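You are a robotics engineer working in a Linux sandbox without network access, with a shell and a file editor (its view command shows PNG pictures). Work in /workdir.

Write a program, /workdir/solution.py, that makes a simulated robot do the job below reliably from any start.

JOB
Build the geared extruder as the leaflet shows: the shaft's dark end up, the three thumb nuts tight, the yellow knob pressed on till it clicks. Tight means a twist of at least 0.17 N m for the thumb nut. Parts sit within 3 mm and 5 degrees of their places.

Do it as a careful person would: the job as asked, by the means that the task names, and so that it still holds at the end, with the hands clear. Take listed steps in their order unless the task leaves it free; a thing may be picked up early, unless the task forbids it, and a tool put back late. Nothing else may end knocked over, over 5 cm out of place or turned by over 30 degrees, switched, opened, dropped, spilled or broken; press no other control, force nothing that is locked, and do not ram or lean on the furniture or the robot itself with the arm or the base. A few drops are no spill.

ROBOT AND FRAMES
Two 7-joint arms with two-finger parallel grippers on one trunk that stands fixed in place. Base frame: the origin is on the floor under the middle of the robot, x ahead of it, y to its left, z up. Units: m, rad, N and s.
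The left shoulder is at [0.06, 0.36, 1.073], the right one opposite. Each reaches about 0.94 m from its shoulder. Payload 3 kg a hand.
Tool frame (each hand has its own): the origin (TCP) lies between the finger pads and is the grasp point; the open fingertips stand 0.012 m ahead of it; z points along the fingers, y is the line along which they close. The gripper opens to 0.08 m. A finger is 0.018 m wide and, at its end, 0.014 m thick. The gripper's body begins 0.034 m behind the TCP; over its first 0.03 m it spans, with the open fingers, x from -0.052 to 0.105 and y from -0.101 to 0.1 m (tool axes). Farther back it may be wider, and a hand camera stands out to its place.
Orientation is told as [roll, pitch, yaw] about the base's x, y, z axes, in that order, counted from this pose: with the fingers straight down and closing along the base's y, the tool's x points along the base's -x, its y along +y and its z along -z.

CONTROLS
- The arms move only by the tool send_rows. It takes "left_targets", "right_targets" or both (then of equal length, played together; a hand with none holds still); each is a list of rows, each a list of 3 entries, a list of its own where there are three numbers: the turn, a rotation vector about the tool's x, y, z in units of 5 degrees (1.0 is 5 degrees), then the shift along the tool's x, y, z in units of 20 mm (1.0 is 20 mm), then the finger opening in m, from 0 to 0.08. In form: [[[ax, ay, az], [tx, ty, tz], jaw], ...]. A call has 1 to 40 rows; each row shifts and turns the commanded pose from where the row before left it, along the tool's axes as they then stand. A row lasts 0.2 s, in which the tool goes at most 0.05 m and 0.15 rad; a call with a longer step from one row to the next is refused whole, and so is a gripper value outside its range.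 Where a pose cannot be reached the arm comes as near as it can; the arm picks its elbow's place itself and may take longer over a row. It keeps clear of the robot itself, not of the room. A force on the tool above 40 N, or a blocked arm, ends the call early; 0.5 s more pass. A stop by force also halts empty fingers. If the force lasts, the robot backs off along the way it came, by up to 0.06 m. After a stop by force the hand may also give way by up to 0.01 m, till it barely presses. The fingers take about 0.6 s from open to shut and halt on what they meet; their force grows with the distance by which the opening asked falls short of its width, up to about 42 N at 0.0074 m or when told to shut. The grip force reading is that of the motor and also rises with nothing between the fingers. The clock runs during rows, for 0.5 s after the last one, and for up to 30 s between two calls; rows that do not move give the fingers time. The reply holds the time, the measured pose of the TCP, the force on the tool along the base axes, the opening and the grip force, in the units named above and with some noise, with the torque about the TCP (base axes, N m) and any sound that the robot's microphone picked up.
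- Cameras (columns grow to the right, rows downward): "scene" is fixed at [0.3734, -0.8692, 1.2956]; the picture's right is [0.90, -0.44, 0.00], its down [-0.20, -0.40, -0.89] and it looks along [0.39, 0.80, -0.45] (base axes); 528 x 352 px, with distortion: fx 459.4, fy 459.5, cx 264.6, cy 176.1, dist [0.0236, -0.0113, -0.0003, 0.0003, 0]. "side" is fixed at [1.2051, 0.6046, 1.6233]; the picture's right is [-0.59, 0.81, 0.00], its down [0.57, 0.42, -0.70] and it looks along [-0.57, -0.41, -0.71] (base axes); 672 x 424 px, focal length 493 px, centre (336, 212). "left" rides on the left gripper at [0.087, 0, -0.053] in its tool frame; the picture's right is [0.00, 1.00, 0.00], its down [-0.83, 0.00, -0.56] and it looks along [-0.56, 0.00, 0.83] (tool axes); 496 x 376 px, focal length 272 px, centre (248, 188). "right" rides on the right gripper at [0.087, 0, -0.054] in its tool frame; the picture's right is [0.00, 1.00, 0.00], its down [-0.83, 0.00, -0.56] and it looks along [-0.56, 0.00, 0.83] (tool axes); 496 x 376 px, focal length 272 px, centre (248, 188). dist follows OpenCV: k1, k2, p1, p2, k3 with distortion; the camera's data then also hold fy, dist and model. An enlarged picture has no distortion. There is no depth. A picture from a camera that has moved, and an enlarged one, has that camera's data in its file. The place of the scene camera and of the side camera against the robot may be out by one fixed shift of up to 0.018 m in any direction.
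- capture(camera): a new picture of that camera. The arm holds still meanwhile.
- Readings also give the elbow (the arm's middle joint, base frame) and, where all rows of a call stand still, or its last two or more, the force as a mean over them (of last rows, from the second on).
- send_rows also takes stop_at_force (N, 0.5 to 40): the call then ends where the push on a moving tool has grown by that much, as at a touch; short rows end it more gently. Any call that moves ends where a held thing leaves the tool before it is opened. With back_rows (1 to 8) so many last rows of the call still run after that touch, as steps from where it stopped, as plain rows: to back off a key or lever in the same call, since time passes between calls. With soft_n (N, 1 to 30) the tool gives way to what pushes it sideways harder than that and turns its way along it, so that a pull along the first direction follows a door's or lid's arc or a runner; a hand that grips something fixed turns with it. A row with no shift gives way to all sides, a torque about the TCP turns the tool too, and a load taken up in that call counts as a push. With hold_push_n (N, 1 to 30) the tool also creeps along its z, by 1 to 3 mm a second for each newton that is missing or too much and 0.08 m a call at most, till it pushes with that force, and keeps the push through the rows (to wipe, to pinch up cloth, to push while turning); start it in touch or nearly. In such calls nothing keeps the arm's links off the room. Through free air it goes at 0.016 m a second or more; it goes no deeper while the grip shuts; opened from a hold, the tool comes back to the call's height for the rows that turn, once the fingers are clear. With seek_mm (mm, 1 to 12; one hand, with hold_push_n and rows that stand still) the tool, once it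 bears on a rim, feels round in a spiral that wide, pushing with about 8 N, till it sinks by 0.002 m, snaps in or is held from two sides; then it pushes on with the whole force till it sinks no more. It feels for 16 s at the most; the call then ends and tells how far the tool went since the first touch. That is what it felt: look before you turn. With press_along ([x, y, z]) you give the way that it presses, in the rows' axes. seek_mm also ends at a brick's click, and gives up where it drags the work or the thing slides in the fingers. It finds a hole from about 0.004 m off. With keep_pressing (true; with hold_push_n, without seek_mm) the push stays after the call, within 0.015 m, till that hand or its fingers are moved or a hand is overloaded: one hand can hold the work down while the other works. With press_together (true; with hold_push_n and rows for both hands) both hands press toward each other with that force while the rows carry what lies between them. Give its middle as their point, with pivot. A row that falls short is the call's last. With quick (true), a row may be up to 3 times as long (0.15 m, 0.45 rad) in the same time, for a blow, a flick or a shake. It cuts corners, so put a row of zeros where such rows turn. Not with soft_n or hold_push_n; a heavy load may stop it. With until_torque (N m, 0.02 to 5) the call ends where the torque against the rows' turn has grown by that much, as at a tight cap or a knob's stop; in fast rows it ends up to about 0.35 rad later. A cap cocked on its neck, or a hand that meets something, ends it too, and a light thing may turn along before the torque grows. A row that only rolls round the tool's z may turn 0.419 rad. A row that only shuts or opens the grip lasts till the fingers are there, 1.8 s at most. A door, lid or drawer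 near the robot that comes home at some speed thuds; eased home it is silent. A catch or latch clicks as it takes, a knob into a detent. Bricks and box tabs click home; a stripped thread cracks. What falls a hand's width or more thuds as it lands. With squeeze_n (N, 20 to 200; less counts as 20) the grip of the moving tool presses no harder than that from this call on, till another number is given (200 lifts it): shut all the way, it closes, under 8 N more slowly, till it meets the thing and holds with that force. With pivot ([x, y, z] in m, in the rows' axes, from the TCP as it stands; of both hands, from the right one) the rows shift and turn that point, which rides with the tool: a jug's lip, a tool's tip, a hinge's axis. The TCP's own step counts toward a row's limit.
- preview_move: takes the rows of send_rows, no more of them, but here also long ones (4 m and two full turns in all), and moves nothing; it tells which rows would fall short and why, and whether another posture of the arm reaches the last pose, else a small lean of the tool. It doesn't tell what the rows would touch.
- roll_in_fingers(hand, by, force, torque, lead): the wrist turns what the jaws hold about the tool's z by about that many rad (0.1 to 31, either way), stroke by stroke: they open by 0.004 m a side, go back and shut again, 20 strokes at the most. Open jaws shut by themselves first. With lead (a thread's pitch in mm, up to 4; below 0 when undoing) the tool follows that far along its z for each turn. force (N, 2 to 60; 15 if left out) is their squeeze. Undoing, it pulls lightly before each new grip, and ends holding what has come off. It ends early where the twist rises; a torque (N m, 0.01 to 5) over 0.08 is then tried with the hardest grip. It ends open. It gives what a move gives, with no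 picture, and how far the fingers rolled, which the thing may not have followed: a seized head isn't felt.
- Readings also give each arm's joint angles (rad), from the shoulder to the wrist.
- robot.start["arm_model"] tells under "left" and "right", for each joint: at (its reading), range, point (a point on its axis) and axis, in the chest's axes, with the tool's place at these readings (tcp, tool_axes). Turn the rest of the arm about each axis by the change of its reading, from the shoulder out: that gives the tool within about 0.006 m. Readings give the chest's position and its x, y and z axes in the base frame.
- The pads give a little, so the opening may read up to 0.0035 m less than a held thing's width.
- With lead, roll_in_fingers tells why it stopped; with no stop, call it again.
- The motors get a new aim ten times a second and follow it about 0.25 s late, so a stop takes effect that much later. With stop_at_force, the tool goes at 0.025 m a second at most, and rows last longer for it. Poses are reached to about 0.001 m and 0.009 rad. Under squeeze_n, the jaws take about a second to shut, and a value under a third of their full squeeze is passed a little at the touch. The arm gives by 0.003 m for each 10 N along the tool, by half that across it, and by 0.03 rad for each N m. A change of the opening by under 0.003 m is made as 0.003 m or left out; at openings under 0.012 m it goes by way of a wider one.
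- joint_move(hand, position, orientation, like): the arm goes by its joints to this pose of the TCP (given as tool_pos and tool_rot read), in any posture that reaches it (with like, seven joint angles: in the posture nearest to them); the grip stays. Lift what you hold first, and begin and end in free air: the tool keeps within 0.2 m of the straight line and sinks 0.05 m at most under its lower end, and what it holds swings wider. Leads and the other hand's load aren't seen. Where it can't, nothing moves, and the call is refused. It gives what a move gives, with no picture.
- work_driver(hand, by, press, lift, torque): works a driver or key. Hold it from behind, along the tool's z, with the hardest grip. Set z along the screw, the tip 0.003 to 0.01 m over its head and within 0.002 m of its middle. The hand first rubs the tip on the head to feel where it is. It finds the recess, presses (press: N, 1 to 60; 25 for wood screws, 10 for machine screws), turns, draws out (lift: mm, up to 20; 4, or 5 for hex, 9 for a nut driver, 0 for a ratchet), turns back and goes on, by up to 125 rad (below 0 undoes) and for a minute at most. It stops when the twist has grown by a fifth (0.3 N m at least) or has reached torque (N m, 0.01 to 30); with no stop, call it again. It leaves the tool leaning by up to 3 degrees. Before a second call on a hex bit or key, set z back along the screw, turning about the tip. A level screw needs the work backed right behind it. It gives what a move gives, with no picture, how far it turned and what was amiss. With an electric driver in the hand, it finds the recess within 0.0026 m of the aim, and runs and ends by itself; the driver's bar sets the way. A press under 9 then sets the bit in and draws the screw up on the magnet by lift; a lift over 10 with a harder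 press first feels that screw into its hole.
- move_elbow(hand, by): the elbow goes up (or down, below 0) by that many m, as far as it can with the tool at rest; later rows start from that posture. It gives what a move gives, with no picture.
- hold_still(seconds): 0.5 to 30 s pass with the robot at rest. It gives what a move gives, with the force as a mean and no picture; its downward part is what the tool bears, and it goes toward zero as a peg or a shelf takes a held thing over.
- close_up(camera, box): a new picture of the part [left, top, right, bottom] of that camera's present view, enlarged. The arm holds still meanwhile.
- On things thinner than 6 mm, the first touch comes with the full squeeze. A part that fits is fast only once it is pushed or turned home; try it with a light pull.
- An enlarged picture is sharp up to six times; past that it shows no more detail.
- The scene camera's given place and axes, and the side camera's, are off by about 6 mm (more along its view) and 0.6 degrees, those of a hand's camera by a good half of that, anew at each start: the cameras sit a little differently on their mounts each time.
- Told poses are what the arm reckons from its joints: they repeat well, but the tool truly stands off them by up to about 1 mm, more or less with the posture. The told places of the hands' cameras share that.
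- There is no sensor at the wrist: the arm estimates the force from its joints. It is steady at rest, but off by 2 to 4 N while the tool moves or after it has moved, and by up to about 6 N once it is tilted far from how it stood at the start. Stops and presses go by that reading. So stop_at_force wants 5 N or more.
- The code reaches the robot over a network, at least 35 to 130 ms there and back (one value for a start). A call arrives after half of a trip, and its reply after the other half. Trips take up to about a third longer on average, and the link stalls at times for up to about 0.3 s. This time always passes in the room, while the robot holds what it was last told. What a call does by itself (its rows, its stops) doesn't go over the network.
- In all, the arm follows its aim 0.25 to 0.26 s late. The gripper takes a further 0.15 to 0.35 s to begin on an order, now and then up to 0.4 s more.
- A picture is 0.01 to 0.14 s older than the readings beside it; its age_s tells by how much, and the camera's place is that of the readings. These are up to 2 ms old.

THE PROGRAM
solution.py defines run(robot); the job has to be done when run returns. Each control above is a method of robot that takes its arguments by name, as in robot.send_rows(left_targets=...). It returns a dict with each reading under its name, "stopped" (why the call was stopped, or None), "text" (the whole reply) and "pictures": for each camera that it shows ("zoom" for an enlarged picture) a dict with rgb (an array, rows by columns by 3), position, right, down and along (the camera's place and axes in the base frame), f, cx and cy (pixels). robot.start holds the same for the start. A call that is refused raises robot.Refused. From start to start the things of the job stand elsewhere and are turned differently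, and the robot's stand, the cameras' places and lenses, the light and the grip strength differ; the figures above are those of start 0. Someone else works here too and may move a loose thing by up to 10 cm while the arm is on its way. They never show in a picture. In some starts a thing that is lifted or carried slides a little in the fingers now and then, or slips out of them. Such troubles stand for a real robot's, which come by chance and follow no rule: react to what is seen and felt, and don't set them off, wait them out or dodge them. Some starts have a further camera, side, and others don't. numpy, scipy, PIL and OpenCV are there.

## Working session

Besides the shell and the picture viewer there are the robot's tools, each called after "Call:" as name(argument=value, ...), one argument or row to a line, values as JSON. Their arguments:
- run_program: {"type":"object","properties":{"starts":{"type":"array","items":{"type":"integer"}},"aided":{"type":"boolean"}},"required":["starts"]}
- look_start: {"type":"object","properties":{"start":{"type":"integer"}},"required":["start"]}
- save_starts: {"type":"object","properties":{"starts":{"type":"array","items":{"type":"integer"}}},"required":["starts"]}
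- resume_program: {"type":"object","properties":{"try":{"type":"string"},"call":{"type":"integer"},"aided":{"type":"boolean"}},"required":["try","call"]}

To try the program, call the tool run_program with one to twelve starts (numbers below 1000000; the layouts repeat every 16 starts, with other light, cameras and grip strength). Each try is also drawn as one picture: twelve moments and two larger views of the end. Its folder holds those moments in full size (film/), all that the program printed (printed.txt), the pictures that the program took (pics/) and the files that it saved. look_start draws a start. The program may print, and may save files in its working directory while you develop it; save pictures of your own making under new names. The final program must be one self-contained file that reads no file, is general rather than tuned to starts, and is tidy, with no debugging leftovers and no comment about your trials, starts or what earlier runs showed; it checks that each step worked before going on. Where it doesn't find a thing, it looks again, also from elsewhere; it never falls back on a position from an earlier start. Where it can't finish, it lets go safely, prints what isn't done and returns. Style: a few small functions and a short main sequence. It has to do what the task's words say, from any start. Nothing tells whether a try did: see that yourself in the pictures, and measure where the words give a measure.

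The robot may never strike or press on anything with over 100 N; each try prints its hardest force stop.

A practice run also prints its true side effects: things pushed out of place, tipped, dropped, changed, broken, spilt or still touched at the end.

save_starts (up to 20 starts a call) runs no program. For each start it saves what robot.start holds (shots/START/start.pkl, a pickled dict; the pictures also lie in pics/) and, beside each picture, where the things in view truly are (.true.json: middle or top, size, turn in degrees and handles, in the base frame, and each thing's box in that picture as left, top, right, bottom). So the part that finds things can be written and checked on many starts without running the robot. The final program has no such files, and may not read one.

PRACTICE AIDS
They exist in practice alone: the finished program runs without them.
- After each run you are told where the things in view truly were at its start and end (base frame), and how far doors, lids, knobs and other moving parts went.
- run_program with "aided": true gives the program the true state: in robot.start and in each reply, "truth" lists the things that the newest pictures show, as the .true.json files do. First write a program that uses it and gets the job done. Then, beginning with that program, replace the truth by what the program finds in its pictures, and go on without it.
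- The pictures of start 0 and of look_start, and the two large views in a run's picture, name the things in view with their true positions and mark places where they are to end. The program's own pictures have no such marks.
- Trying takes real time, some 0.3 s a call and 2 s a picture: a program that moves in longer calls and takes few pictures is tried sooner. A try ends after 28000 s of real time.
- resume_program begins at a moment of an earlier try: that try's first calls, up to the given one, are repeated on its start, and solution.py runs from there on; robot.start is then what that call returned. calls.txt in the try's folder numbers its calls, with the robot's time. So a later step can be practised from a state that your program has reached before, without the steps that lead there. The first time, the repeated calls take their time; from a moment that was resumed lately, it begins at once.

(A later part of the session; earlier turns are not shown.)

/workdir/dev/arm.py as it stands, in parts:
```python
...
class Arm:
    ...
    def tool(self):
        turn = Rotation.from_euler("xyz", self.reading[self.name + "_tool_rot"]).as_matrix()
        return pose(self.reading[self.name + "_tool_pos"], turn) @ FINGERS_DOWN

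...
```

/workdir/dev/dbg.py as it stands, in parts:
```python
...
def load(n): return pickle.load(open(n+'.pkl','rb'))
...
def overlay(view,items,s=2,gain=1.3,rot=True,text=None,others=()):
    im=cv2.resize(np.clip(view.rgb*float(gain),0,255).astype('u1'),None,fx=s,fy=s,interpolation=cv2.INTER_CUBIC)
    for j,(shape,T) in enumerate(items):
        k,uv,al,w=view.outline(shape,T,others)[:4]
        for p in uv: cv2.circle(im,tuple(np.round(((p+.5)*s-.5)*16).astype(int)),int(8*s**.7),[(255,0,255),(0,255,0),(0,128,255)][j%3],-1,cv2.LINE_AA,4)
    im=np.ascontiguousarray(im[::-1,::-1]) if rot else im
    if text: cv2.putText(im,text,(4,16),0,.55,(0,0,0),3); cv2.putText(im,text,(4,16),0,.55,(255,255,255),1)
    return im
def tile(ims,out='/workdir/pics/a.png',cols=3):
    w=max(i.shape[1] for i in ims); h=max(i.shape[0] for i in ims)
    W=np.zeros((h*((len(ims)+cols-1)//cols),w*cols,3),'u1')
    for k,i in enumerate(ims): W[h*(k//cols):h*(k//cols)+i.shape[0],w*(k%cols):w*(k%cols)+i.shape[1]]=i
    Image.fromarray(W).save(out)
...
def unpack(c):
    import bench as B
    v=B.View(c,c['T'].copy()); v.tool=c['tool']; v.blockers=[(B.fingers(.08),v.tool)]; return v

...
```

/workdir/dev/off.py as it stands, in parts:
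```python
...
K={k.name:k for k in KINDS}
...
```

```bash
cd /workdir/dev; cat dbg.py; cat off.py t_asm.py; cat lg; ls /workdir/runs | tail -15; nproc; df -h /workdir
```

```text
import os
for k in ('OMP_NUM_THREADS','OPENBLAS_NUM_THREADS'): os.environ[k]='1'
import sys; sys.path.insert(0,'/workdir/dev')
import pickle, numpy as np, cv2
from PIL import Image
def load(n): return pickle.load(open(n+'.pkl','rb'))
def camT(c):
    from scipy.spatial.transform import Rotation
    T=np.eye(4); T[:3,:3]=Rotation.from_matrix(np.c_[c['right'],c['down'],c['along']]).as_matrix(); T[:3,3]=c['position']; return T
def overlay(view,items,s=2,gain=1.3,rot=True,text=None,others=()):
    im=cv2.resize(np.clip(view.rgb*float(gain),0,255).astype('u1'),None,fx=s,fy=s,interpolation=cv2.INTER_CUBIC)
    for j,(shape,T) in enumerate(items):
        k,uv,al,w=view.outline(shape,T,others)[:4]
        for p in uv: cv2.circle(im,tuple(np.round(((p+.5)*s-.5)*16).astype(int)),int(8*s**.7),[(255,0,255),(0,255,0),(0,128,255)][j%3],-1,cv2.LINE_AA,4)
    im=np.ascontiguousarray(im[::-1,::-1]) if rot else im
    if text: cv2.putText(im,text,(4,16),0,.55,(0,0,0),3); cv2.putText(im,text,(4,16),0,.55,(255,255,255),1)
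    return im
def tile(ims,out='/workdir/pics/a.png',cols=3):
    w=max(i.shape[1] for i in ims); h=max(i.shape[0] for i in ims)
    W=np.zeros((h*((len(ims)+cols-1)//cols),w*cols,3),'u1')
    for k,i in enumerate(ims): W[h*(k//cols):h*(k//cols)+i.shape[0],w*(k%cols):w*(k%cols)+i.shape[1]]=i
    Image.fromarray(W).save(out)
def tune(G,build,params,views,Ts,fixed=(),rounds=6,blurs=(.5,.5,.3,.3,.2,.2,.12,.12,.12,.12),pose_spread=(.004,.05)):
    """refine the dimensions of a parametric shape; every view has its own pose"""
    params=dict(params); free=[k for k in params if k not in fixed]
    for blur in blurs:
        S=build(**params); n=len(free); A=np.eye(n)/(1.)**2; b=np.zeros(n); D=[]
        from scipy.spatial import cKDTree
        for key in free:
            S2=build(**{**params,key:params[key]+.02})
            _,i=cKDTree(np.c_[S2.points,S2.tangents*1e-3,S2.n1*1e-3,S2.n2*1e-3]).query(np.c_[S.points,S.tangents*1e-3,S.n1*1e-3,S.n2*1e-3])
            d=S2.points[i]-S.points; d-=S.tangents*np.sum(d*S.tangents,1)[:,None]; d[np.linalg.norm(d,axis=1)>1e-4]=0
            D.append(d/.02)
        D=np.array(D); keep=[]; sc=[]
        for v,T in zip(views,Ts):
            k=v.outline(S,T)[0]; J,m,w,hit,tot=G.normal_terms(v,S,T,blur*1e-3)[:5]; sc.append(hit/tot)
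            Jp=np.einsum('pnk,nk->np',D[:,k]@T[:3,:3].T,J[:,:3])
            H=J.T@(J*w[:,None])+np.diag(np.repeat(pose_spread,3)**-2.); B=J.T@(Jp*w[:,None]); g=J.T@(w*m); Hi=np.linalg.inv(H)
            A+=Jp.T@(Jp*w[:,None])-B.T@Hi@B; b+=Jp.T@(w*m)-B.T@Hi@g; keep.append((Hi,B,g))
        x=np.linalg.solve(A,b)
        for j,key in enumerate(free): params[key]+=x[j]
        Ts=[G.nudged(T,Hi@(g-B@x)) for T,(Hi,B,g) in zip(Ts,keep)]
    sd=np.sqrt(np.diag(np.linalg.inv(A)))
    print({k:'%.2f(%.2f)'%(params[k],s) for k,s in zip(free,sd)},np.round(sc,2))
    return params,Ts
def keep(arm,name,*a):
    c=dict(arm.picture(*a)); c['hand']=arm.name; c['tool']=arm.tool; c['width']=arm.width; c['mount']=arm.mount
    pickle.dump(c,open(name+'.pkl','wb')); Image.fromarray(c['rgb']).save(name+'.png'); return c
def show(arm,tag=''):
    r=arm.reading; h=arm.name
    print(tag,'t%.0f'%r['time_s'],np.round(np.array(r[h+'_tool_pos'])*1e3,1),r[h+'_tool_rot'],'F',r[h+'_force'],'T',r[h+'_wrist_torque'],'w',r[h+'_width'],r[h+'_grasp_force'],r['stopped'] or '')
COUNT=[0]
def trace(thing,views,T,score,others=(),shape=None):
    import geo as G
    COUNT[0]+=1
    name='f%03d_%s'%(COUNT[0],thing.kind.name.split()[-1])
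    print('    %s score %.2f moved %s turned %s at %s tilt %.1f'%(name,score,np.round((T-thing.T)[:3,3]*1e3,2),np.round(np.degrees(G.turn_of(T@np.linalg.inv(thing.T))),1),np.round(T[:3,3]*1e3,1),np.degrees(np.arccos(min(1,T[2,2])))))
    Image.fromarray(np.hstack([overlay(v,[(shape or thing.kind.shape,T)],s=1,text=name+' %.2f'%score,others=others) for v in views])).save(name+'.jpg',quality=90)
    if score<.6 or thing.kind.name!='base': pickle.dump(dict(views=[pack(v) for v in views],T0=thing.T,T=T,kind=thing.kind.name,score=score),open(name+'.pkl','wb'))
class Spy:
    def __init__(s,robot,verbose=True): s.robot=robot; s.start=robot.start; s.Refused=robot.Refused; s.n=0; s.last=robot.start; s.verbose=verbose
    def __getattr__(s,name):
        def f(**kw):
            r=getattr(s.robot,name)(**kw); s.n+=1
            if 'time_s' in r: s.last=r
            if 'time_s' in r:
                ex=[l for l in r['text'].splitlines() if not l.startswith(('time_s','left_','right_','chest','stopped','left j','right j','stops so far')) and name!='close_up']
                if ex: print('    [call %d says: %s]'%(s.n,' | '.join(ex)[:300]))
            if r.get('stopped'): print('    [call %d stopped: %s]'%(s.n,r['stopped'].replace('the force on the tool changed by as much as was asked','force').split('; the commanded')[0]))
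            return r
        return f
def checkpoint(b,robot,name):
    pickle.dump(dict(call=robot.n,trims=[a.trim for a in b.arms],mounts=[a.mount for a in b.arms],lens=[a.lens for a in b.arms],jaws=[a.jaw for a in b.arms],base=b.base.T,heading=b.heading,things=[(t.kind.name,t.T,t.seat and [s is t.seat for s in __import__("work").STEPS].index(True)+1) for t in b.things],last=robot.last),open('ck_%s.pkl'%name,'wb'))
    print('== checkpoint',name,'call',robot.n,'t %.0f'%robot.last['time_s'])

cv2.setNumThreads(1)
def restore(robot,path):
    import work as W
    c=pickle.load(open(path,'rb')); robot=Spy(robot); robot.n=c['call']
    st=dict(c['last']); st.update({k:v for k,v in robot.start.items() if k!='pictures'}); s0=pickle.load(open('/workdir/shots/0/start.pkl','rb'))
    st['arm_model']=s0['arm_model']; st['pictures']=dict(zip(('left','right'),c['lens'])); robot.start=robot.last=st
    b=W.Bench(robot); K={k.name:k for k in W.KINDS}
    for a,t,m,j in zip(b.arms,c['trims'],c['mounts'],c['jaws']): a.trim,a.mount,a.jaw=t,m,j
    b.base=W.Thing(W.BASE,c['base']); b.heading=c.get('heading')
    for n,T,s in c['things']:
        t=W.Thing(K[n],T); b.things.append(t)
        if s: t.seat=min((x for x in W.STEPS if x.kind is t.kind),key=lambda x:np.linalg.norm((np.linalg.inv(b.base.T)@T)[:3,3]*1e3-x.at))
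    b.arm=min(b.arms,key=lambda a:abs(a.tool[1,3]))
    return robot,b

def note(arm,tag,ref):
    import geo as G
    r=arm.reading; h=arm.name; t=r.get('text',''); t=t[:t.index('time_s')].strip() if 'time_s' in t else ''
    print('   %-8s'%tag,np.round((arm.tool-ref)[:3,3]*1e3,1),np.round(np.degrees(G.turn_of(arm.tool@np.linalg.inv(ref))),1),'F',r[h+'_force'],'w',r[h+'_width'],'g%.0f'%r[h+'_grasp_force'],'c%d t%.0f'%(arm.robot.n,r['time_s']),{k:v for k,v in r.items() if 'sound' in k} or '')
def pack(v): return dict(rgb=v.rgb,T=v.T,f=v.f,cx=v.centre[0]+.5,cy=v.centre[1]+.5,tool=v.tool)
def unpack(c):
    import bench as B
    v=B.View(c,c['T'].copy()); v.tool=c['tool']; v.blockers=[(B.fingers(.08),v.tool)]; return v

def crop(v,shape,T,text,others=(),size=200):
    im=overlay(v,[(shape,T)],s=1,others=others); h,w=im.shape[:2]; im=cv2.resize(im[:,(w-h)//2:(w+h)//2],(size,size),interpolation=cv2.INTER_AREA); cv2.putText(im,text,(2,12),0,.4,(255,255,255),1); return im
def keep_views(thing,views,found=None,likeness=0,others=()):
    import geo as G
    COUNT[0]+=1; name='v%03d_%s'%(COUNT[0],thing.kind.name.split()[-1] if found else 'scan')
    pickle.dump(dict(views=[pack(v) for v in views],T=thing.T,base=thing.T,kind=thing.kind.name,found=found and tuple(found)),open(name+'.pkl','wb'))
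    if found:
        T=found.T; print('    %s score %.2f like %.2f weight %.0f at %s tilt %.1f low %.1f'%(name,found.score,likeness,found.weight,np.round(G.apply(T,thing.kind.shape.middle)*1e3,1),np.degrees(np.arccos(min(1,T[2,2]))),G.apply(T,thing.kind.cloud)[:,2].min()*1e3-740))
        Image.fromarray(np.hstack([crop(v,thing.kind.shape,T,name+' %.2f'%found.score,others) for v in views])).save(name+'.jpg',quality=90)
def tell(what,*a):
    import geo as G
    if what=='plan':
        plan,direct,bench,thing=a; T=plan.grasp.tool; tl=np.linalg.inv(bench.base.T)@plan.goal@T; deg=lambda M:np.degrees(np.arccos(np.clip(M[2,2],-1,1)))
        print(thing.kind.name,'direct' if direct else 'staging',plan.arm.name,'cost %.1f g %.1f'%(plan.cost,plan.grasp.cost),'tilt %.0f>%.0f'%(deg(plan.start),deg(plan.goal)),'lean %.0f>%.0f'%(180-deg(plan.start@T),180-deg(plan.goal@T)),'w%.0f tcp'%(plan.grasp.width*1e3),np.round(T[:3,3]*1e3,1),'z %.1f'%((np.linalg.inv(bench.base.T)@plan.goal)[2,3]*1e3),'closing %.0f'%np.degrees(np.arctan2(tl[1,1],tl[0,1])),'post',np.round(plan.arm.posture(plan.start@T),2).tolist(),np.round(plan.arm.posture(plan.goal@T),2).tolist(),'call',getattr(plan.arm.robot,'n',0),'cpu %.0f'%__import__('time').process_time())
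    else: print('   nut left %.2f phase %.1f score %.2f'%a[:3],np.round(a[3],1),'c%d t%.0f'%(a[4].robot.n,a[4].reading['time_s']),__import__('time').strftime('%X'))
def drive(robot,resume=None,last=99,tries=3,minutes=70):
    import work as W,time,traceback
    np.set_printoptions(precision=2,suppress=True,linewidth=190)
    sys.stdout=open('log.txt','w',buffering=1); print(time.strftime('%X')); t0=time.time()
    try:
        if resume: robot,b=restore(robot,resume)
        else:
            robot=Spy(robot); b=W.Bench(robot); W.get_ready(b); print('missing',[k.name for k in W.KINDS if b.missing(k)]); checkpoint(b,robot,0)
        for k in range(sum(bool(t.seat) for t in b.things),min(last,len(W.STEPS))):
            if time.time()-t0>minutes*60: print('OUT OF TIME'); break
            W.mount(b,W.STEPS[k],tries); checkpoint(b,robot,k+1); print('wall',time.strftime('%X'))
        else: print('ALL DONE')
    except Exception: print('FAILED',traceback.format_exc()[-900:])
    try:
        W.let_go(b)
        for a in b.arms: b.park(a)
    except Exception: print('LETGO',traceback.format_exc()[-500:])
    print(time.strftime('%X'),time.process_time())
from dbg import *
import json,glob,time
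import bench as B_, sight as S_, work as W_
B_.trace=S_.trace=W_.trace=S_.keep_views=lambda *a:None
from work import *
np.set_printoptions(precision=2,suppress=True,linewidth=190)
K={k.name:k for k in KINDS}
class Fake:
    start={}; Refused=Exception
def state(run,ck): return restore(Fake(),'/workdir/runs/%s/ck_%s.pkl'%(run,ck))[1]
def picview(b,run,n,arm,jaw=.08):
    p='/workdir/runs/%s/pics/%03d_zoom'%(run,n); c=json.load(open(p+'.json')); c['rgb']=np.array(Image.open(p+'.png').convert('RGB'))
    v=View(c,camera_pose(c)@arm.trim); v.tool=camera_pose(c)@inv(arm.mount); v.blockers=[(fingers(jaw),v.tool)]; return v
def desc(kind,T): return '%s tilt %.0f yaw %.0f'%(apply(T,kind.shape.middle)/MM,np.degrees(tilt_of(T)),np.degrees(heading_of(T)))
from off import *
run='040_start93'; b=state(run,7); views=[picview(b,run,n,b.arms[0]) for n in (633,636,638)]
b.things=[t for t in b.things if t.kind is not IDLER]; track_base(b,views)
G=[pose((.815,.039,.814),np.radians(y)*Z)@pose(turn=np.radians(p)*Y)@pose(turn=np.radians(r)*X)@pose(-IDLER.shape.middle) for y in (-23,-17,-11) for p in range(-20,41,6) for r in (-8,0,8)]
oth=b.neighbours(Thing(IDLER,G[0]))
R=ranked(views,IDLER.shape,G,(.004,)*3,1*MM,oth)
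S=[sighting(b,views,IDLER,T,FINE) for _,T in R[:4]]
for s in S: print(s.weight,s.score,desc(IDLER,s.T),np.degrees(Rotation.from_matrix(s.T[:3,:3]).as_euler('xyz')))
tile([overlay(v,[(IDLER.shape,likeliest(S).T)],s=1,gain=2,others=oth) for v in views])
S_.views_round=lambda *a:views
t=time.time()
floors = [spots_of(IDLER, views, apply(b.base.T, level(-85, 50, -55, 55, z))) for z in (5, 25, 45)]
for s in sightings(b, IDLER, views, [*chain(*zip(*floors))], 1): print('%.0f %.2f'%s[:2],desc(IDLER,s.T))
print(time.time()-t)
#!/bin/bash
# compact log view: lg RUN [from-pattern]
sed -n "/${2:-checkpoint 0 }/,\$p" /workdir/runs/$1/log.txt | grep -v "_base score 0.[6-9]\|^wall\|at grasp\|stopped: stopped in row.*: force\]\|stops so far\|lifted\|costs\|lean \[0. 0. 0.\]" | sed 's/ turned \[[^]]*\] at \[[^]]*\]//; s/  */ /g; s/\[ /[/g; s/ cpu [0-9]*//; s/ t[0-9]* *$//; s/hand out of reach, approached as far as the arm can: row [0-9]* //; s/ (1 is at the shoulder)//; s/ like 0.00//; s/ (the readings are from after the stop)//' | cut -c1-150
038_start0
038_start1
039_start84
040_start103
040_start104
040_start108
040_start82
040_start85
040_start86
040_start90
040_start91
040_start93
040_start95
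040_start97
040_start99
2
Filesystem      Size  Used Avail Use% Mounted on
/dev/vda        252G  6.6G   75G   9% /
```

```bash
cd /workdir/runs; for r in 040_start85 040_start99 040_start103; do echo == $r; sed -n '/checkpoint 0 /,$p' $r/log.txt | grep -n "^    v[0-9]\|^The \|staging\|direct" | cut -c1-170 | grep -B1 -A1 "    v[0-9]" | head -50; done
```

```text
== 040_start85
64:pinion staging left cost 22.2 g 4.0 tilt 107>34 lean 12>61 w14 tcp [ 9.9  0.  17.6] z -52.9 closing -0 post [0.62, 0.19, 0.5, 0.66] [0.61, 1.97, 0.71, -0.61] call 246 
69:    v049_pinion score 0.87 like 0.00 weight 100 at [635.5 -93.1 749.4] tilt 0.0 low 0.4
70:    v050_pinion score 0.58 like 0.00 weight 5 at [635.1 -93.2 749.7] tilt 1.8 low 0.4
71:The pinion: it does not come to stand upright.
74:    v052_pinion score 0.57 like 0.00 weight 13 at [635.2 -93.  749.8] tilt 3.4 low 0.3
75:pinion direct left cost 2.1 g 1.4 tilt 3>0 lean 5>8 w14 tcp [-1.7  0.  24.5] z 1.0 closing 122 post [0.64, 0.11, 0.74, 0.94] [0.7, -0.1, 0.95, -0.63] call 285 cpu 152
== 040_start99
219:The thumb nut: it has turned in the fingers.
222:    v104_nut score 0.95 like 0.00 weight 1 at [643.5  65.3 747. ] tilt 0.0 low 1.7
223:    v106_nut score 0.81 like 0.00 weight 84 at [643.1  65.1 747.2] tilt 0.0 low 1.9
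224:thumb nut direct left cost 1.8 g 1.1 tilt 0>0 lean 16>16 w23 tcp [-3.3 -0.9 18.8] z 51.6 closing -165 post [0.6, -0.38, 0.78, -2.17] [0.69, 0.23, 0.83, 0.79] call 541
314:thumb nut staging right cost 19.0 g 3.2 tilt 180>105 lean 52>23 w23 tcp [-4.6 -1.2 -4.6] z -43.4 closing 1 post [0.63, 1.12, 1.06, 0.78] [0.66, 0.17, 1.21, -2.81] cal
319:    v141_nut score 0.38 like 0.00 weight 4 at [652.5 -64.1 760.9] tilt 3.3 low 15.2
320:    v142_nut score 0.79 like 0.00 weight 22 at [662.5 -59.6 748.1] tilt 0.0 low 2.8
321:    v143_nut score 0.53 like 0.00 weight 16 at [662.2 -60.  748.2] tilt 12.5 low 1.5
322:The thumb nut: it does not come to stand upright.
324:    v145_nut score 0.90 like 0.00 weight 21 at [662.8 -59.6 747.4] tilt 0.0 low 2.1
325:thumb nut direct left cost 1.1 g 0.8 tilt 0>0 lean 0>0 w23 tcp [ 0.   0.  16.8] z 51.6 closing -135 post [0.66, 0.0, 0.81, 0.7] [0.68, 0.0, 1.05, 1.17] call 716 cpu 2
== 040_start103
208:The bearing: it is not in its place.
212:    v098_bearing score 0.87 like 0.00 weight 58 at [793.8 -13.9 854.3] tilt 30.4 low 106.1
214:bearing direct right cost 7.2 g 3.9 tilt 30>0 lean 26>4 w22 tcp [-0.9  0.  16.6] z 43.6 closing -142 post [0.69, -0.53, 1.01, -1.55] [0.71, 0.02, 1.1, -0.23] call 499
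222:The bearing: it has turned in the fingers.
226:    v104_bearing score 0.63 like 0.00 weight 33 at [641.8 -14.9 743.6] tilt 16.4 low -2.4
228:bearing direct right cost 7.2 g 4.9 tilt 16>0 lean 1>16 w22 tcp [ 4.1  0.  18. ] z 43.6 closing -113 post [0.59, -0.02, 0.63, -2.58] [0.69, 0.25, 0.86, -0.9] call 530
232:The bearing: the fingers cannot get round it.
235:    v107_bearing score 0.74 like 0.00 weight 29 at [641.9 -14.7 743. ] tilt 10.6 low -2.2
237:    v109_bearing score 0.00 like 0.00 weight -0 at [800.5 -26.5 818.1] tilt 6.1 low 73.7
238:    v111_bearing score 0.91 like 0.00 weight 146 at [642.8 -14.6 743.4] tilt 0.0 low 0.1
240:bearing direct right cost 7.5 g 4.9 tilt 0>0 lean 16>16 w22 tcp [-4.1  0.  18. ] z 43.6 closing -0 post [0.63, 0.3, 0.91, 0.81] [0.68, -0.16, 0.77, -2.59] call 622 cp
```

```bash
cd /workdir/dev; cat > t_vr.py <<'E'
from off import *
ims=[]
for r,n in (('040_start85','v050_pinion'),('040_start99','v104_nut'),('040_start99','v143_nut'),('040_start103','v104_bearing')):
    c=load('/workdir/runs/%s/%s'%(r,n)); 
    for p in c['views']:
        v=unpack(p); ims.append(cv2.resize(overlay(v,[(K[c['kind']].shape,c['found'][2])],s=1,text=n),None,fx=.7,fy=.7)); print(v.tool[:3,3],v.T[:3,3],v.f,v.rgb.shape)
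tile(ims)
E
python3 t_vr.py
```

```text
[ 0.54 -0.02  0.92] [ 0.45 -0.02  0.99] 1626.0 (376, 496, 3)
[ 0.64 -0.09  0.92] [ 0.55 -0.09  0.99] 1552.1 (376, 496, 3)
[ 0.54 -0.16  0.92] [ 0.45 -0.16  0.99] 1626.0 (376, 496, 3)
[ 0.54 -0.    0.92] [ 0.46 -0.    0.98] 1576.0 (376, 496, 3)
[0.64 0.07 0.92] [0.56 0.07 0.99] 1422.5 (376, 496, 3)
[0.54 0.13 0.92] [0.46 0.13 0.98] 1576.0 (376, 496, 3)
[0.56 0.01 0.92] [0.48 0.01 0.98] 1552.1 (376, 496, 3)
[ 0.66 -0.06  0.92] [ 0.58 -0.06  0.98] 1393.1 (376, 496, 3)
[ 0.56 -0.13  0.92] [ 0.48 -0.13  0.98] 1552.1 (376, 496, 3)
[ 0.54 -0.08  0.92] [ 0.46 -0.09  0.98] 1626.0 (376, 496, 3)
[ 0.64 -0.01  0.92] [ 0.56 -0.02  0.99] 1552.1 (376, 496, 3)
[0.54 0.06 0.92] [0.46 0.05 0.99] 1626.0 (376, 496, 3)
```

View /workdir/pics/a.png

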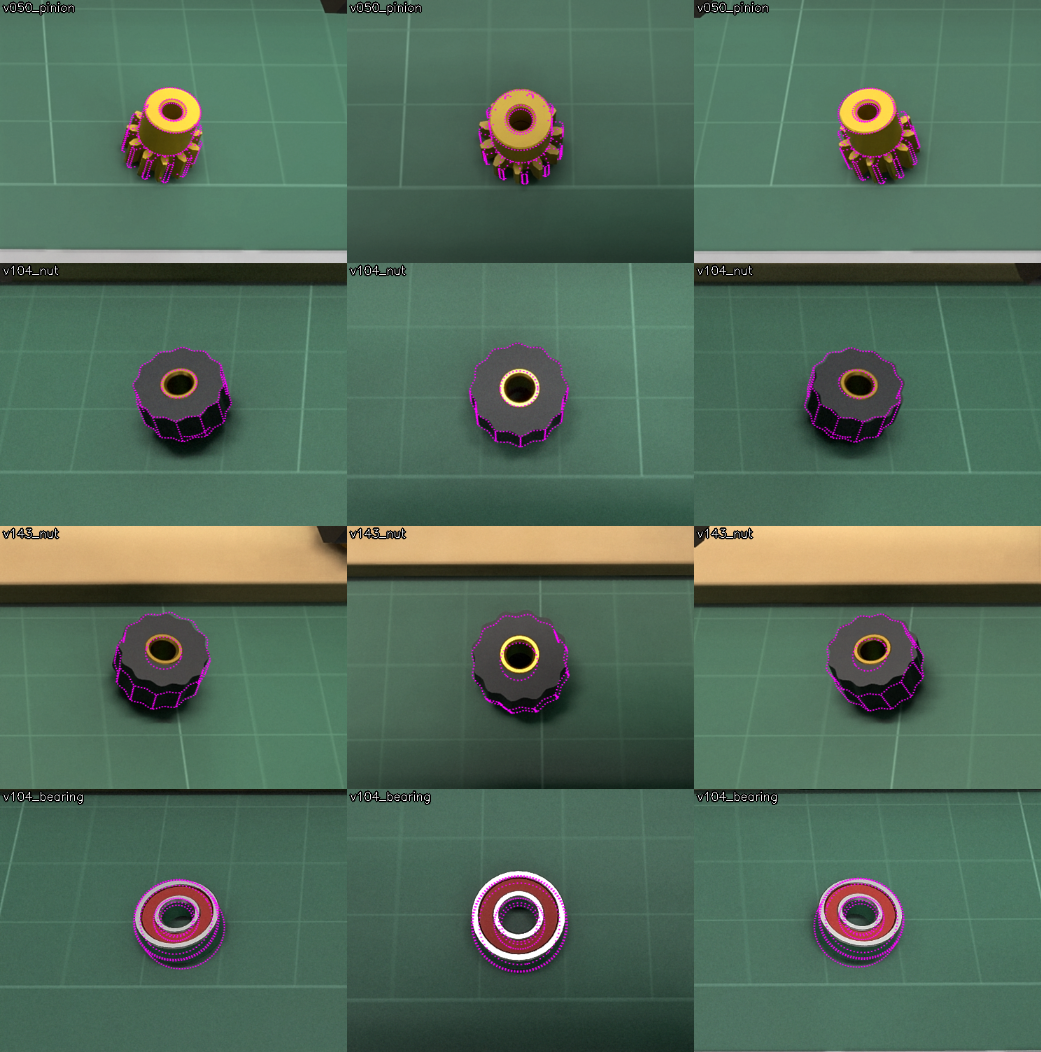

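```bash
cd /workdir/dev; ./lg 040_start103 "checkpoint 10 " | head -48; echo; grep -h -B8 -A1 "turned in the fingers" ../runs/040_start91/log.txt ../runs/040_start99/log.txt | cut -c1-190
```

```text
== checkpoint 10 call 459 t 788
bearing direct left cost 7.3 g 4.9 tilt 0>0 lean 16>16 w22 tcp [4.1 0. 18. ] z 43.6 closing 135 post [0.65, -0.22, 1.05, -2.51] [0.69, -0.13, 0.79, -0
 f091_bearing score 0.54 moved [-0.04 -0.12 -0.08] tilt 0.1
 f093_shaft score 0.56 moved [0.01 0. -0.11] tilt 0.5
 f094_bearing score 0.67 moved [-0.47 -0.08 -0.52] tilt 0.2
 in hand [0.41 -0.39 0.42] [0.34 -0.01 1.26]
 lean [-0.17 0. 0. ] drop 4.0
 lined 6 [-0.1 0.2 0.2] [0.1 -0.1 0.3] F [-0.7, -1.7, 0.7] w 0.0203 g26 c476
 slid [0.1 0. 1.1] [0. -0.1 -0.3] F [-0.1, -2.1, 3.9] w 0.0203 g26 c477
 feel [0.4 -0.3 -0.5] [0. -0.2 -0.2] F [-0.2, -1.9, 5.9] w 0.0203 g26 c478
 [call 480 stopped: stopped in row 15 (left hand): the force on the tool passed its limit at 51 N]
 shoved [0.2 0.7 2.3] [0. 0. -0.] F [-1.0, -1.4, 2.8] w 0.0207 g26 c480
 f096_bearing score 0.36 moved [0.05 0.87 14.15] tilt 11.1
 seated at [-0.92 0.13 14.14]
The bearing: it is not in its place.
 [call 489 says: left (row 4: the arm is stretched; short by 0.02 m and 0.0 rad)]
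 [call 496 says: right (row 4: the arm is stretched; short by 0.011 m and 0.0 rad)]
 v098_bearing score 0.87 weight 58 at [793.8 -13.9 854.3] tilt 30.4 low 106.1
bearing direct right cost 7.2 g 3.9 tilt 30>0 lean 26>4 w22 tcp [-0.9 0. 16.6] z 43.6 closing -142 post [0.69, -0.53, 1.01, -1.55] [0.71, 0.02, 1.1, -
 f099_bearing score 0.52 moved [0.2 0.08 0.15] tilt 30.9
 f100_base score 0.54 moved [0.45 0.25 0.27] tilt 0.4
 f101_shaft score 0.47 moved [-0. 0. -0.03] tilt 0.5
 f102_bearing score 0.80 moved [0.28 0.35 0.61] tilt 0.2
 in hand [-0.48 0.1 -0.58] [-0.05 -0.02 -0.51]
The bearing: it has turned in the fingers.
 set down [0.2 -0.3 0.3] [0.2 -0.1 -0.2] F [-0.4, -1.0, 1.1] w 0.0203 g26 c514
 [call 520 says: left (row 4: the arm is stretched; short by 0.01 m and 0.0 rad)]
 v104_bearing score 0.63 weight 33 at [641.8 -14.9 743.6] tilt 16.4 low -2.4
bearing direct right cost 7.2 g 4.9 tilt 16>0 lean 1>16 w22 tcp [4.1 0. 18. ] z 43.6 closing -113 post [0.59, -0.02, 0.63, -2.58] [0.69, 0.25, 0.86, -
 f105_bearing score 0.72 moved [-0.11 0.42 -0.55] tilt 0.1
The bearing: the fingers cannot get round it.
 [call 540 says: left (row 4: the arm is stretched; short by 0.011 m and 0.0 rad)]
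 v107_bearing score 0.74 weight 29 at [641.9 -14.7 743. ] tilt 10.6 low -2.2
 [call 580 says: left (row 4: the arm is stretched; short by 0.011 m and 0.0 rad)]
 v109_bearing score 0.00 weight -0 at [800.5 -26.5 818.1] tilt 6.1 low 73.7
 v111_bearing score 0.91 weight 146 at [642.8 -14.6 743.4] tilt 0.0 low 0.1
bearing direct right cost 7.5 g 4.9 tilt 0>0 lean 16>16 w22 tcp [-4.1 0. 18. ] z 43.6 closing -0 post [0.63, 0.3, 0.91, 0.81] [0.68, -0.16, 0.77, -2.5
 f112_bearing score 0.53 moved [0.16 -0.08 -0.75] tilt 0.6
 f114_shaft score 0.78 moved [-0.01 0. -0.07] tilt 0.4
 f115_bearing score 0.70 moved [-0.22 -0.2 0.23] tilt 0.6
 in hand [-0.15 0.2 -0.28] [-0.27 -0.01 0.92]
 lean [0.11 -0.02 0. ] drop 4.0
 lined 2 [0.1 -0.2 -0.3] [-0.1 -0.2 -0.1] F [1.8, -0.6, 1.8] w 0.0209 g26 c643
 slid [-0.2 0.3 0.3] [-0.1 -0.2 -0.1] F [1.1, 0.6, 1.0] w 0.0209 g26 c644
 shoved [-1.6 -0.1 2.7] [-0. 0. -0.] F [2.3, -1.2, 2.9] w 0.0211 g27 c646
 f116_base score 0.55 moved [-0.91 -0.09 0.14] tilt 0.7
 f117_bearing score 0.75 moved [-0.57 -0.82 6.05] tilt 5.4
 seated at [0.89 -0.6 6.04]

== checkpoint 0 call 145 t 266
bearing direct right cost 6.8 g 3.6 tilt 0>0 lean 8>8 w22 tcp [ 5.8  0.  16.3] z -1.8 closing -90 post [0.71, -0.07, 0.94, 0.48] [0.7, 0.15, 1.01, -1.29] call 145 cpu 122
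    f028_bearing score 0.53 moved [-0.71  0.95  0.71] turned [0.2 0.8 0.4] at [744.3  75.2 754.1] tilt 0.9
   at grasp [-0.7  0.4 -0.6] [ 0.  -0.2  0.2] F [-0.1, 0.3, 1.0] w 0.032 g0 c151 t281 
   lifted   [-0.3  0.3 19.1] [ 0.1 -0.1  0.1] F [0.0, -0.6, 0.6] w 0.0207 g34 c153 t284 
    f029_base score 0.81 moved [-0.62  0.95  0.61] turned [ 0.  -0.1  0.1] at [794.  -65.  797.4] tilt 0.1
    f030_bearing score 0.66 moved [-0.53  0.4   0.89] turned [ 0.1 -0.   0.2] at [794.  -65.5 882.4] tilt 0.4
   in hand [-0.51  0.53 -0.83] [ 0.   -0.07 -0.21]
The bearing: it has turned in the fingers.
   set down [ 0.   0.2 -0.1] [ 0.2 -0.3  0.1] F [-1.6, 0.5, 2.4] w 0.0207 g34 c160 t300 
--
wall 09:13:26
thumb nut direct right cost 3.8 g 1.1 tilt 0>1 lean 29>29 w23 tcp [-3.4 -0.9 18.1] z 51.6 closing -135 post [0.67, 0.68, 0.54, -1.28] [0.7, 0.24, 0.56, -0.46] call 478 cpu 175
    f100_nut score 0.60 moved [ 0.46  0.38 -1.08] turned [ 0.  -0.   0.4] at [ 862.4 -246.7  748.8] tilt 0.0
   at grasp [-0.1  0.   0.2] [-0.   0.   0.1] F [0.1, -0.8, 2.7] w 0.0325 g0 c485 t835 
   lifted   [-0.2 -0.1 20.1] [-0.   0.   0.1] F [-0.5, -0.9, -1.4] w 0.0227 g36 c487 t838 
    f101_base score 0.69 moved [-0.21  0.6   0.54] turned [-0.   0.1  0. ] at [795.3  85.3 798. ] tilt 0.5
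    f102_nut score 0.43 moved [-0.09  0.07  0.23] turned [ 0.  -0.   0.3] at [823.   61.2 881.2] tilt 0.7
   in hand [-0.1   0.11 -0.21] [-0.14 -0.03 -0.26]
The thumb nut: it has turned in the fingers.
   set down [-0.4  0.1  0.7] [0.1 0.2 0. ] F [-1.1, -0.2, 3.2] w 0.0225 g36 c494 t854 
```

```bash
cd /workdir/dev; ./lg 040_start86 "checkpoint 7 " | head -40; echo;  ./lg 040_start93 "checkpoint 7 " | head -30; grep -h "shoved" ../runs/040*/log.txt | cut -c1-120
```

```text
== checkpoint 7 call 364 t 637
idler bridge direct right cost 5.1 g 0.7 tilt 74>0 lean 12>62 w70 tcp [5.9 0. 25.4] z 0.0 closing 90 post [0.6, -0.12, 0.42, 0.35] [0.68, 1.29, 1.1, 1
 f073_bridge score 0.61 moved [1.94 0.8 -1.11] tilt 74.5
 f075_bridge score 0.18 moved [0.23 0.64 0.21] tilt 1.9
 in hand [0.48 0.23 0.46] [0.24 -1.91 -0.41]
 lined 3 [-0.2 0. 0.8] [-0. 0.4 0.1] F [0.2, -0.3, 0.3] w 0.0687 g30 c384
 slid [0.3 2.9 24.8] [-0. -0. -0.] F [0.5, 1.8, 3.5] w 0.0687 g30 c385
 feel [0.4 -0.3 -0.4] [0.2 -0.1 -0.2] F [2.4, 3.6, 7.2] w 0.0687 g30 c386
 feel [0.5 0.2 -0.5] [0.2 0.1 0.5] F [-0.9, 1.7, 7.4] w 0.0687 g30 c387
 feel [-0.6 -0.9 0. ] [-0.1 -0.1 0.4] F [2.5, 2.2, 4.8] w 0.0687 g29 c388
 feel [-1.1 -0.5 -0.4] [-0.2 -0.2 -0.8] F [-1.2, 1.8, 6.5] w 0.0687 g30 c389
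 feel [2.8 -0.9 -0.2] [0.2 0.1 0.4] F [2.6, -0.4, 4.3] w 0.0687 g29 c390
 feel [-0.9 0.4 0. ] [-0.3 -0.1 0.2] F [1.7, -3.7, 5.4] w 0.0687 g30 c391
 feel [-2.4 -0.6 -0.7] [0.3 0.1 -0.9] F [1.1, -0.2, 4.9] w 0.0687 g29 c392
 f076_base score 0.41 moved [-0.08 -0.54 -0.13] tilt 0.2
 f077_base score 0.36 moved [-0.03 -0.44 -0.49] tilt 0.3
The idler bridge: the base is not where it was.
 [call 404 says: left (row 4: the arm is stretched; short by 0.01 m and 0.0 rad)]
 f078_base score 0.39 moved [-0.48 -0.54 0.06] tilt 0.2
 f079_base score 0.39 moved [-0.55 -0.56 0.07] tilt 0.2
The idler bridge: the base is not where it was.
 [call 410 says: left (row 4: the arm is stretched; short by 0.02 m and 0.0 rad)]
 f080_base score 0.39 moved [-0.81 -0.9 0.02] tilt 0.1
 f081_base score 0.39 moved [-1.04 -0.86 0.31] tilt 0.0
The idler bridge: the base is not where it was.
 [call 416 says: left (row 4: the arm is stretched; short by 0.011 m and 0.0 rad)]
 f082_base score 0.38 moved [-0.77 -0.36 0.05] tilt 0.2
 f083_base score 0.38 moved [-0.55 -0.32 -0.41] tilt 0.6
The idler bridge: the base is not where it was.
 [call 422 says: left (row 4: the arm is stretched; short by 0.021 m and 0.0 rad)]
 f084_base score 0.39 moved [-1.19 -0.84 0.04] tilt 0.0
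 f085_base score 0.39 moved [-1.29 -0.81 0.13] tilt 0.1
The idler bridge: the base is not where it was.
 [call 428 says: left (row 4: the arm is stretched; short by 0.011 m and 0.0 rad)]
 f086_base score 0.38 moved [-0.68 -0.64 -0.01] tilt 0.2
 f087_base score 0.37 moved [-0.56 -0.63 -0.22] tilt 0.4
The idler bridge: the base is not where it was.
 [call 434 says: left (row 4: the arm is stretched; short by 0.021 m and 0.0 rad)]
 f088_base score 0.40 moved [-1.06 -0.82 0.08] tilt 0.0
 f089_base score 0.40 moved [-1.24 -0.78 0.26] tilt 0.1

== checkpoint 7 call 468 t 832
idler bridge direct left cost 2.7 g 1.2 tilt 0>0 lean 12>12 w70 tcp [-2.6 0. 35.6] z 0.0 closing 90 post [0.7, -0.14, 1.19, -2.51] [0.71, -0.22, 1.07,
 f084_bridge score 0.68 moved [0.37 0.09 -1.14] tilt 0.1
 [call 479 stopped: stopped in row 8 (left hand): the held thing left the tool]
The idler bridge: stopped in row 8 (left hand): the held thing left the tool; the commanded pose is now the measured one.
 v086_bridge score 0.00 weight -0 at [788.3 34.1 771.5] tilt 4.3 low 12.5
 [call 505 says: left (row 4: the arm is stretched; short by 0.011 m and 0.0 rad)]
FAILED Traceback (most recent call last):
 File "/workdir/dev/dbg.py", line 125, in drive
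 W.mount(b,W.STEPS[k],tries); checkpoint(b,robot,k+1); print('wall',time.strftime('%X'))
 ~~~~~~~^^^^^^^^^^^^^^^^^^^^
 File "/workdir/dev/work.py", line 531, in mount
 raise Trouble("the %s %s" % (seat.kind.name, "could not be mounted" if thing else "is not in sight"))
bench.Trouble: the idler bridge is not in sight

09:24:40 890.40368268
   shoved   [0.2 0.7 2.3] [ 0.  0. -0.] F [-1.0, -1.4, 2.8] w 0.0207 g26 c480 t836 
   shoved   [-1.6 -0.1  2.7] [-0.  0. -0.] F [2.3, -1.2, 2.9] w 0.0211 g27 c646 t1175 
   shoved   [-0.5 -1.3 -1.8] [ 0. -0. -0.] F [-2.4, -0.1, 3.2] w 0.0247 g26 c1027 t1860 
   shoved   [-1.3 -0.8  1.9] [-0. -0. -0.] F [-0.2, -1.6, 5.4] w 0.0206 g23 c470 t795 
   shoved   [ 0.2 -0.2 -1.3] [ 0.  0. -0.] F [-2.0, 0.0, 1.2] w 0.0248 g23 c772 t1381 
   shoved   [ 1.2 -1.8  7.1] [ 0. -0.  0.] F [-0.2, 1.0, -0.7] w 0.0204 g36 c550 t971 
   shoved   [-1.5 -0.2 -1.4] [ 0. -0. -0.] F [0.9, -1.5, 4.4] w 0.0241 g36 c946 t1682 
   shoved   [-0.9 -1.4  4.1] [ 0. -0. -0.] F [0.7, 0.0, 3.3] w 0.0205 g43 c451 t749 
   shoved   [-0.2  0.  -0.5] [ 0. -0. -0.] F [-2.1, 1.3, 2.6] w 0.0246 g43 c774 t1405 
   shoved   [-0.4 -0.2  3.2] [-0. -0.  0.] F [1.6, 0.5, 3.3] w 0.0206 g40 c512 t953 
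   shoved   [-0.6  0.4 -0.1] [-0.  0.  0.] F [-4.3, -2.5, 1.9] w 0.024 g40 c977 t1806 
   shoved   [ 0.4 -0.3  2.4] [-0.  0. -0.] F [0.8, 0.1, 3.4] w 0.0206 g34 c658 t1177 
   shoved   [1.1 0.3 0. ] [ 0. -0.  0.] F [0.1, 0.3, 5.5] w 0.0247 g34 c1010 t1837 
   shoved   [ 0.3 -1.7  3.3] [0. 0. 0.] F [0.1, 1.8, 0.5] w 0.0203 g33 c529 t952 
   shoved   [ 0.5  0.5 -0. ] [ 0.  0. -0.] F [-1.1, -0.6, 3.6] w 0.025 g33 c886 t1633 
   shoved   [ 1.  -0.7  2.3] [-0. -0.  0.] F [-3.2, -2.6, 5.6] w 0.0202 g37 c736 t1203 
   shoved   [ 2.   0.8 -1. ] [-0.  0. -0.] F [-4.8, -3.2, 2.6] w 0.0246 g38 c1080 t1850 
   shoved   [-0.3 -0.5  2.4] [0. 0. 0.] F [0.1, -0.3, 5.3] w 0.0203 g44 c483 t879 
   shoved   [-0.1 -0.2 -0.4] [-0.  0. -0.] F [-0.1, -2.2, 3.4] w 0.0246 g44 c793 t1535 
   shoved   [-1.1  0.8  2.9] [-0. -0. -0.] F [0.8, -4.1, 2.8] w 0.0204 g36 c456 t785 
   shoved   [-0.3 -0.2 -0.7] [0. 0. 0.] F [-0.3, 0.8, -0.3] w 0.0241 g36 c908 t1622 
```

```bash
cd /workdir/dev; python3 st.py 040 hand | cut -c1-220; cat t_inh.py; cat inh.py
```

```text
bearing n 35 score min 0.57 med 0.73 | 82:0.69/1.5mm/0d
shaft n 12 score min 0.65 med 0.74 | 
gear n 12 score min 0.33 med 0.47 | 82:0.46/0.3mm/5d 97:0.62/0.5mm/5d
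pinion n 12 score min 0.50 med 0.58 | 103:0.57/0.3mm/5d 104:0.60/0.2mm/2d 108:0.62/0.1mm/5d 86:0.61/0.4mm/5d 90:0.69/0.3mm/7d 93:0.61/1.3mm/1d 97:0.55/0.2mm/2d
roller n 12 score min 0.41 med 0.48 | 
sleeve n 12 score min 0.19 med 0.38 | 104:0.19/9.3mm/0d
spacer n 12 score min 0.48 med 0.66 | 
bridge n 11 score min 0.18 med 0.67 | 
cover n 10 score min 0.67 med 0.83 | 90:0.79/1.9mm/2d
nut n 31 score min 0.28 med 0.42 | 103:0.42/1.5mm/0d 108:0.28/1.1mm/11d 85:0.46/0.4mm/11d 90:0.39/1.2mm/0d 95:0.39/0.2mm/3d
knob n 10 score min 0.41 med 0.57 | 85:0.49/0.1mm/2d
from dbg import *
import bench as B_
B_.trace=lambda *a:None
from work import *
from inh import cases
np.set_printoptions(precision=1,suppress=True,linewidth=190)
K={k.name:k for k in KINDS}; W={'bearing':20.5,'shaft':6.3,'large gear':18,'pinion':12.4,'brass roller':12.3,'nylon sleeve':12.3,'long spacer':12.5,'thumb nut':22.8,'knob':24.5,'cover':16.8,'idler bridge':12.5}
n=0
for p,s,d,r in cases(sys.argv[1]):
    if not os.path.exists(p+'.pkl'): continue
    n+=1
    c=load(p); kind=K[c['kind']]
    if kind in (BEARING,SHAFT,COVER,KNOB,IDLER): continue
    v=unpack(c['views'][0]); v.blockers=[(fingers(W[kind.name]*MM),v.tool)]
    T0=c['T0']; out=[]
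    for guesses,reach in (([T0],.0007),([raised(T0,h*MM) for h in (-7,-4,-1)],.0015)):
        st=[T for _,T in ranked([v],kind.shape,[T@ph for T in guesses for ph in kind.phases],(reach,)*3,.6*MM)[:3]]
        T,sc=max((fit([v],kind.shape,T,(.0004,.0004,.0004,.003,.003,.1),FINE,(),T0[:3,3]) for T in st),key=lambda f:f[1])
        out.append('%.2f %s %.1fd'%(sc,(T-T0)[:3,3]/MM,np.degrees(norm(turn_of(T@inv(T0))[:2]))))
    if norm(d)>1.2 or norm(r[:2])>2.2 or norm((T-T0)[:3,3])>1.2*MM: print(p.split('start')[1],s,(c['T']-T0)[:3,3]/MM,d,'|',' | '.join(out))
print(n)
import re,glob,numpy as np,sys
def vec(s): return [np.array(x.split(),float) for x in re.findall(r'\[([-0-9. e]+)\]',s)]
def cases(pat):
    for f in sorted(glob.glob('/workdir/runs/%s/log.txt'%pat)):
        L=open(f).read().splitlines()
        for i,l in enumerate(L):
            if l.startswith('   in hand'):
                m=[x for x in (re.search(r'(f\d+_\w+) score ([\d.]+)',x) for x in L[i-2:i]) if x][-1]; d,r=vec(l)[:2]
                yield f.replace('log.txt',m[1]),float(m[2]),d,r
if __name__=='__main__':
    from dbg import *
    ims=[]
    for p,s,d,r in cases(sys.argv[1]):
        if np.linalg.norm(d)>2 or np.linalg.norm(r[:2])>4.5:
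            im=cv2.resize(np.array(Image.open(p+'.jpg')),(372,282),interpolation=cv2.INTER_AREA); cv2.putText(im,p.split('start')[1][:3]+' %.1fmm %.0fd'%(np.linalg.norm(d),r[1]),(4,40),0,.6,(0,255,255),2); ims.append(im)
    tile(ims,cols=4)
```

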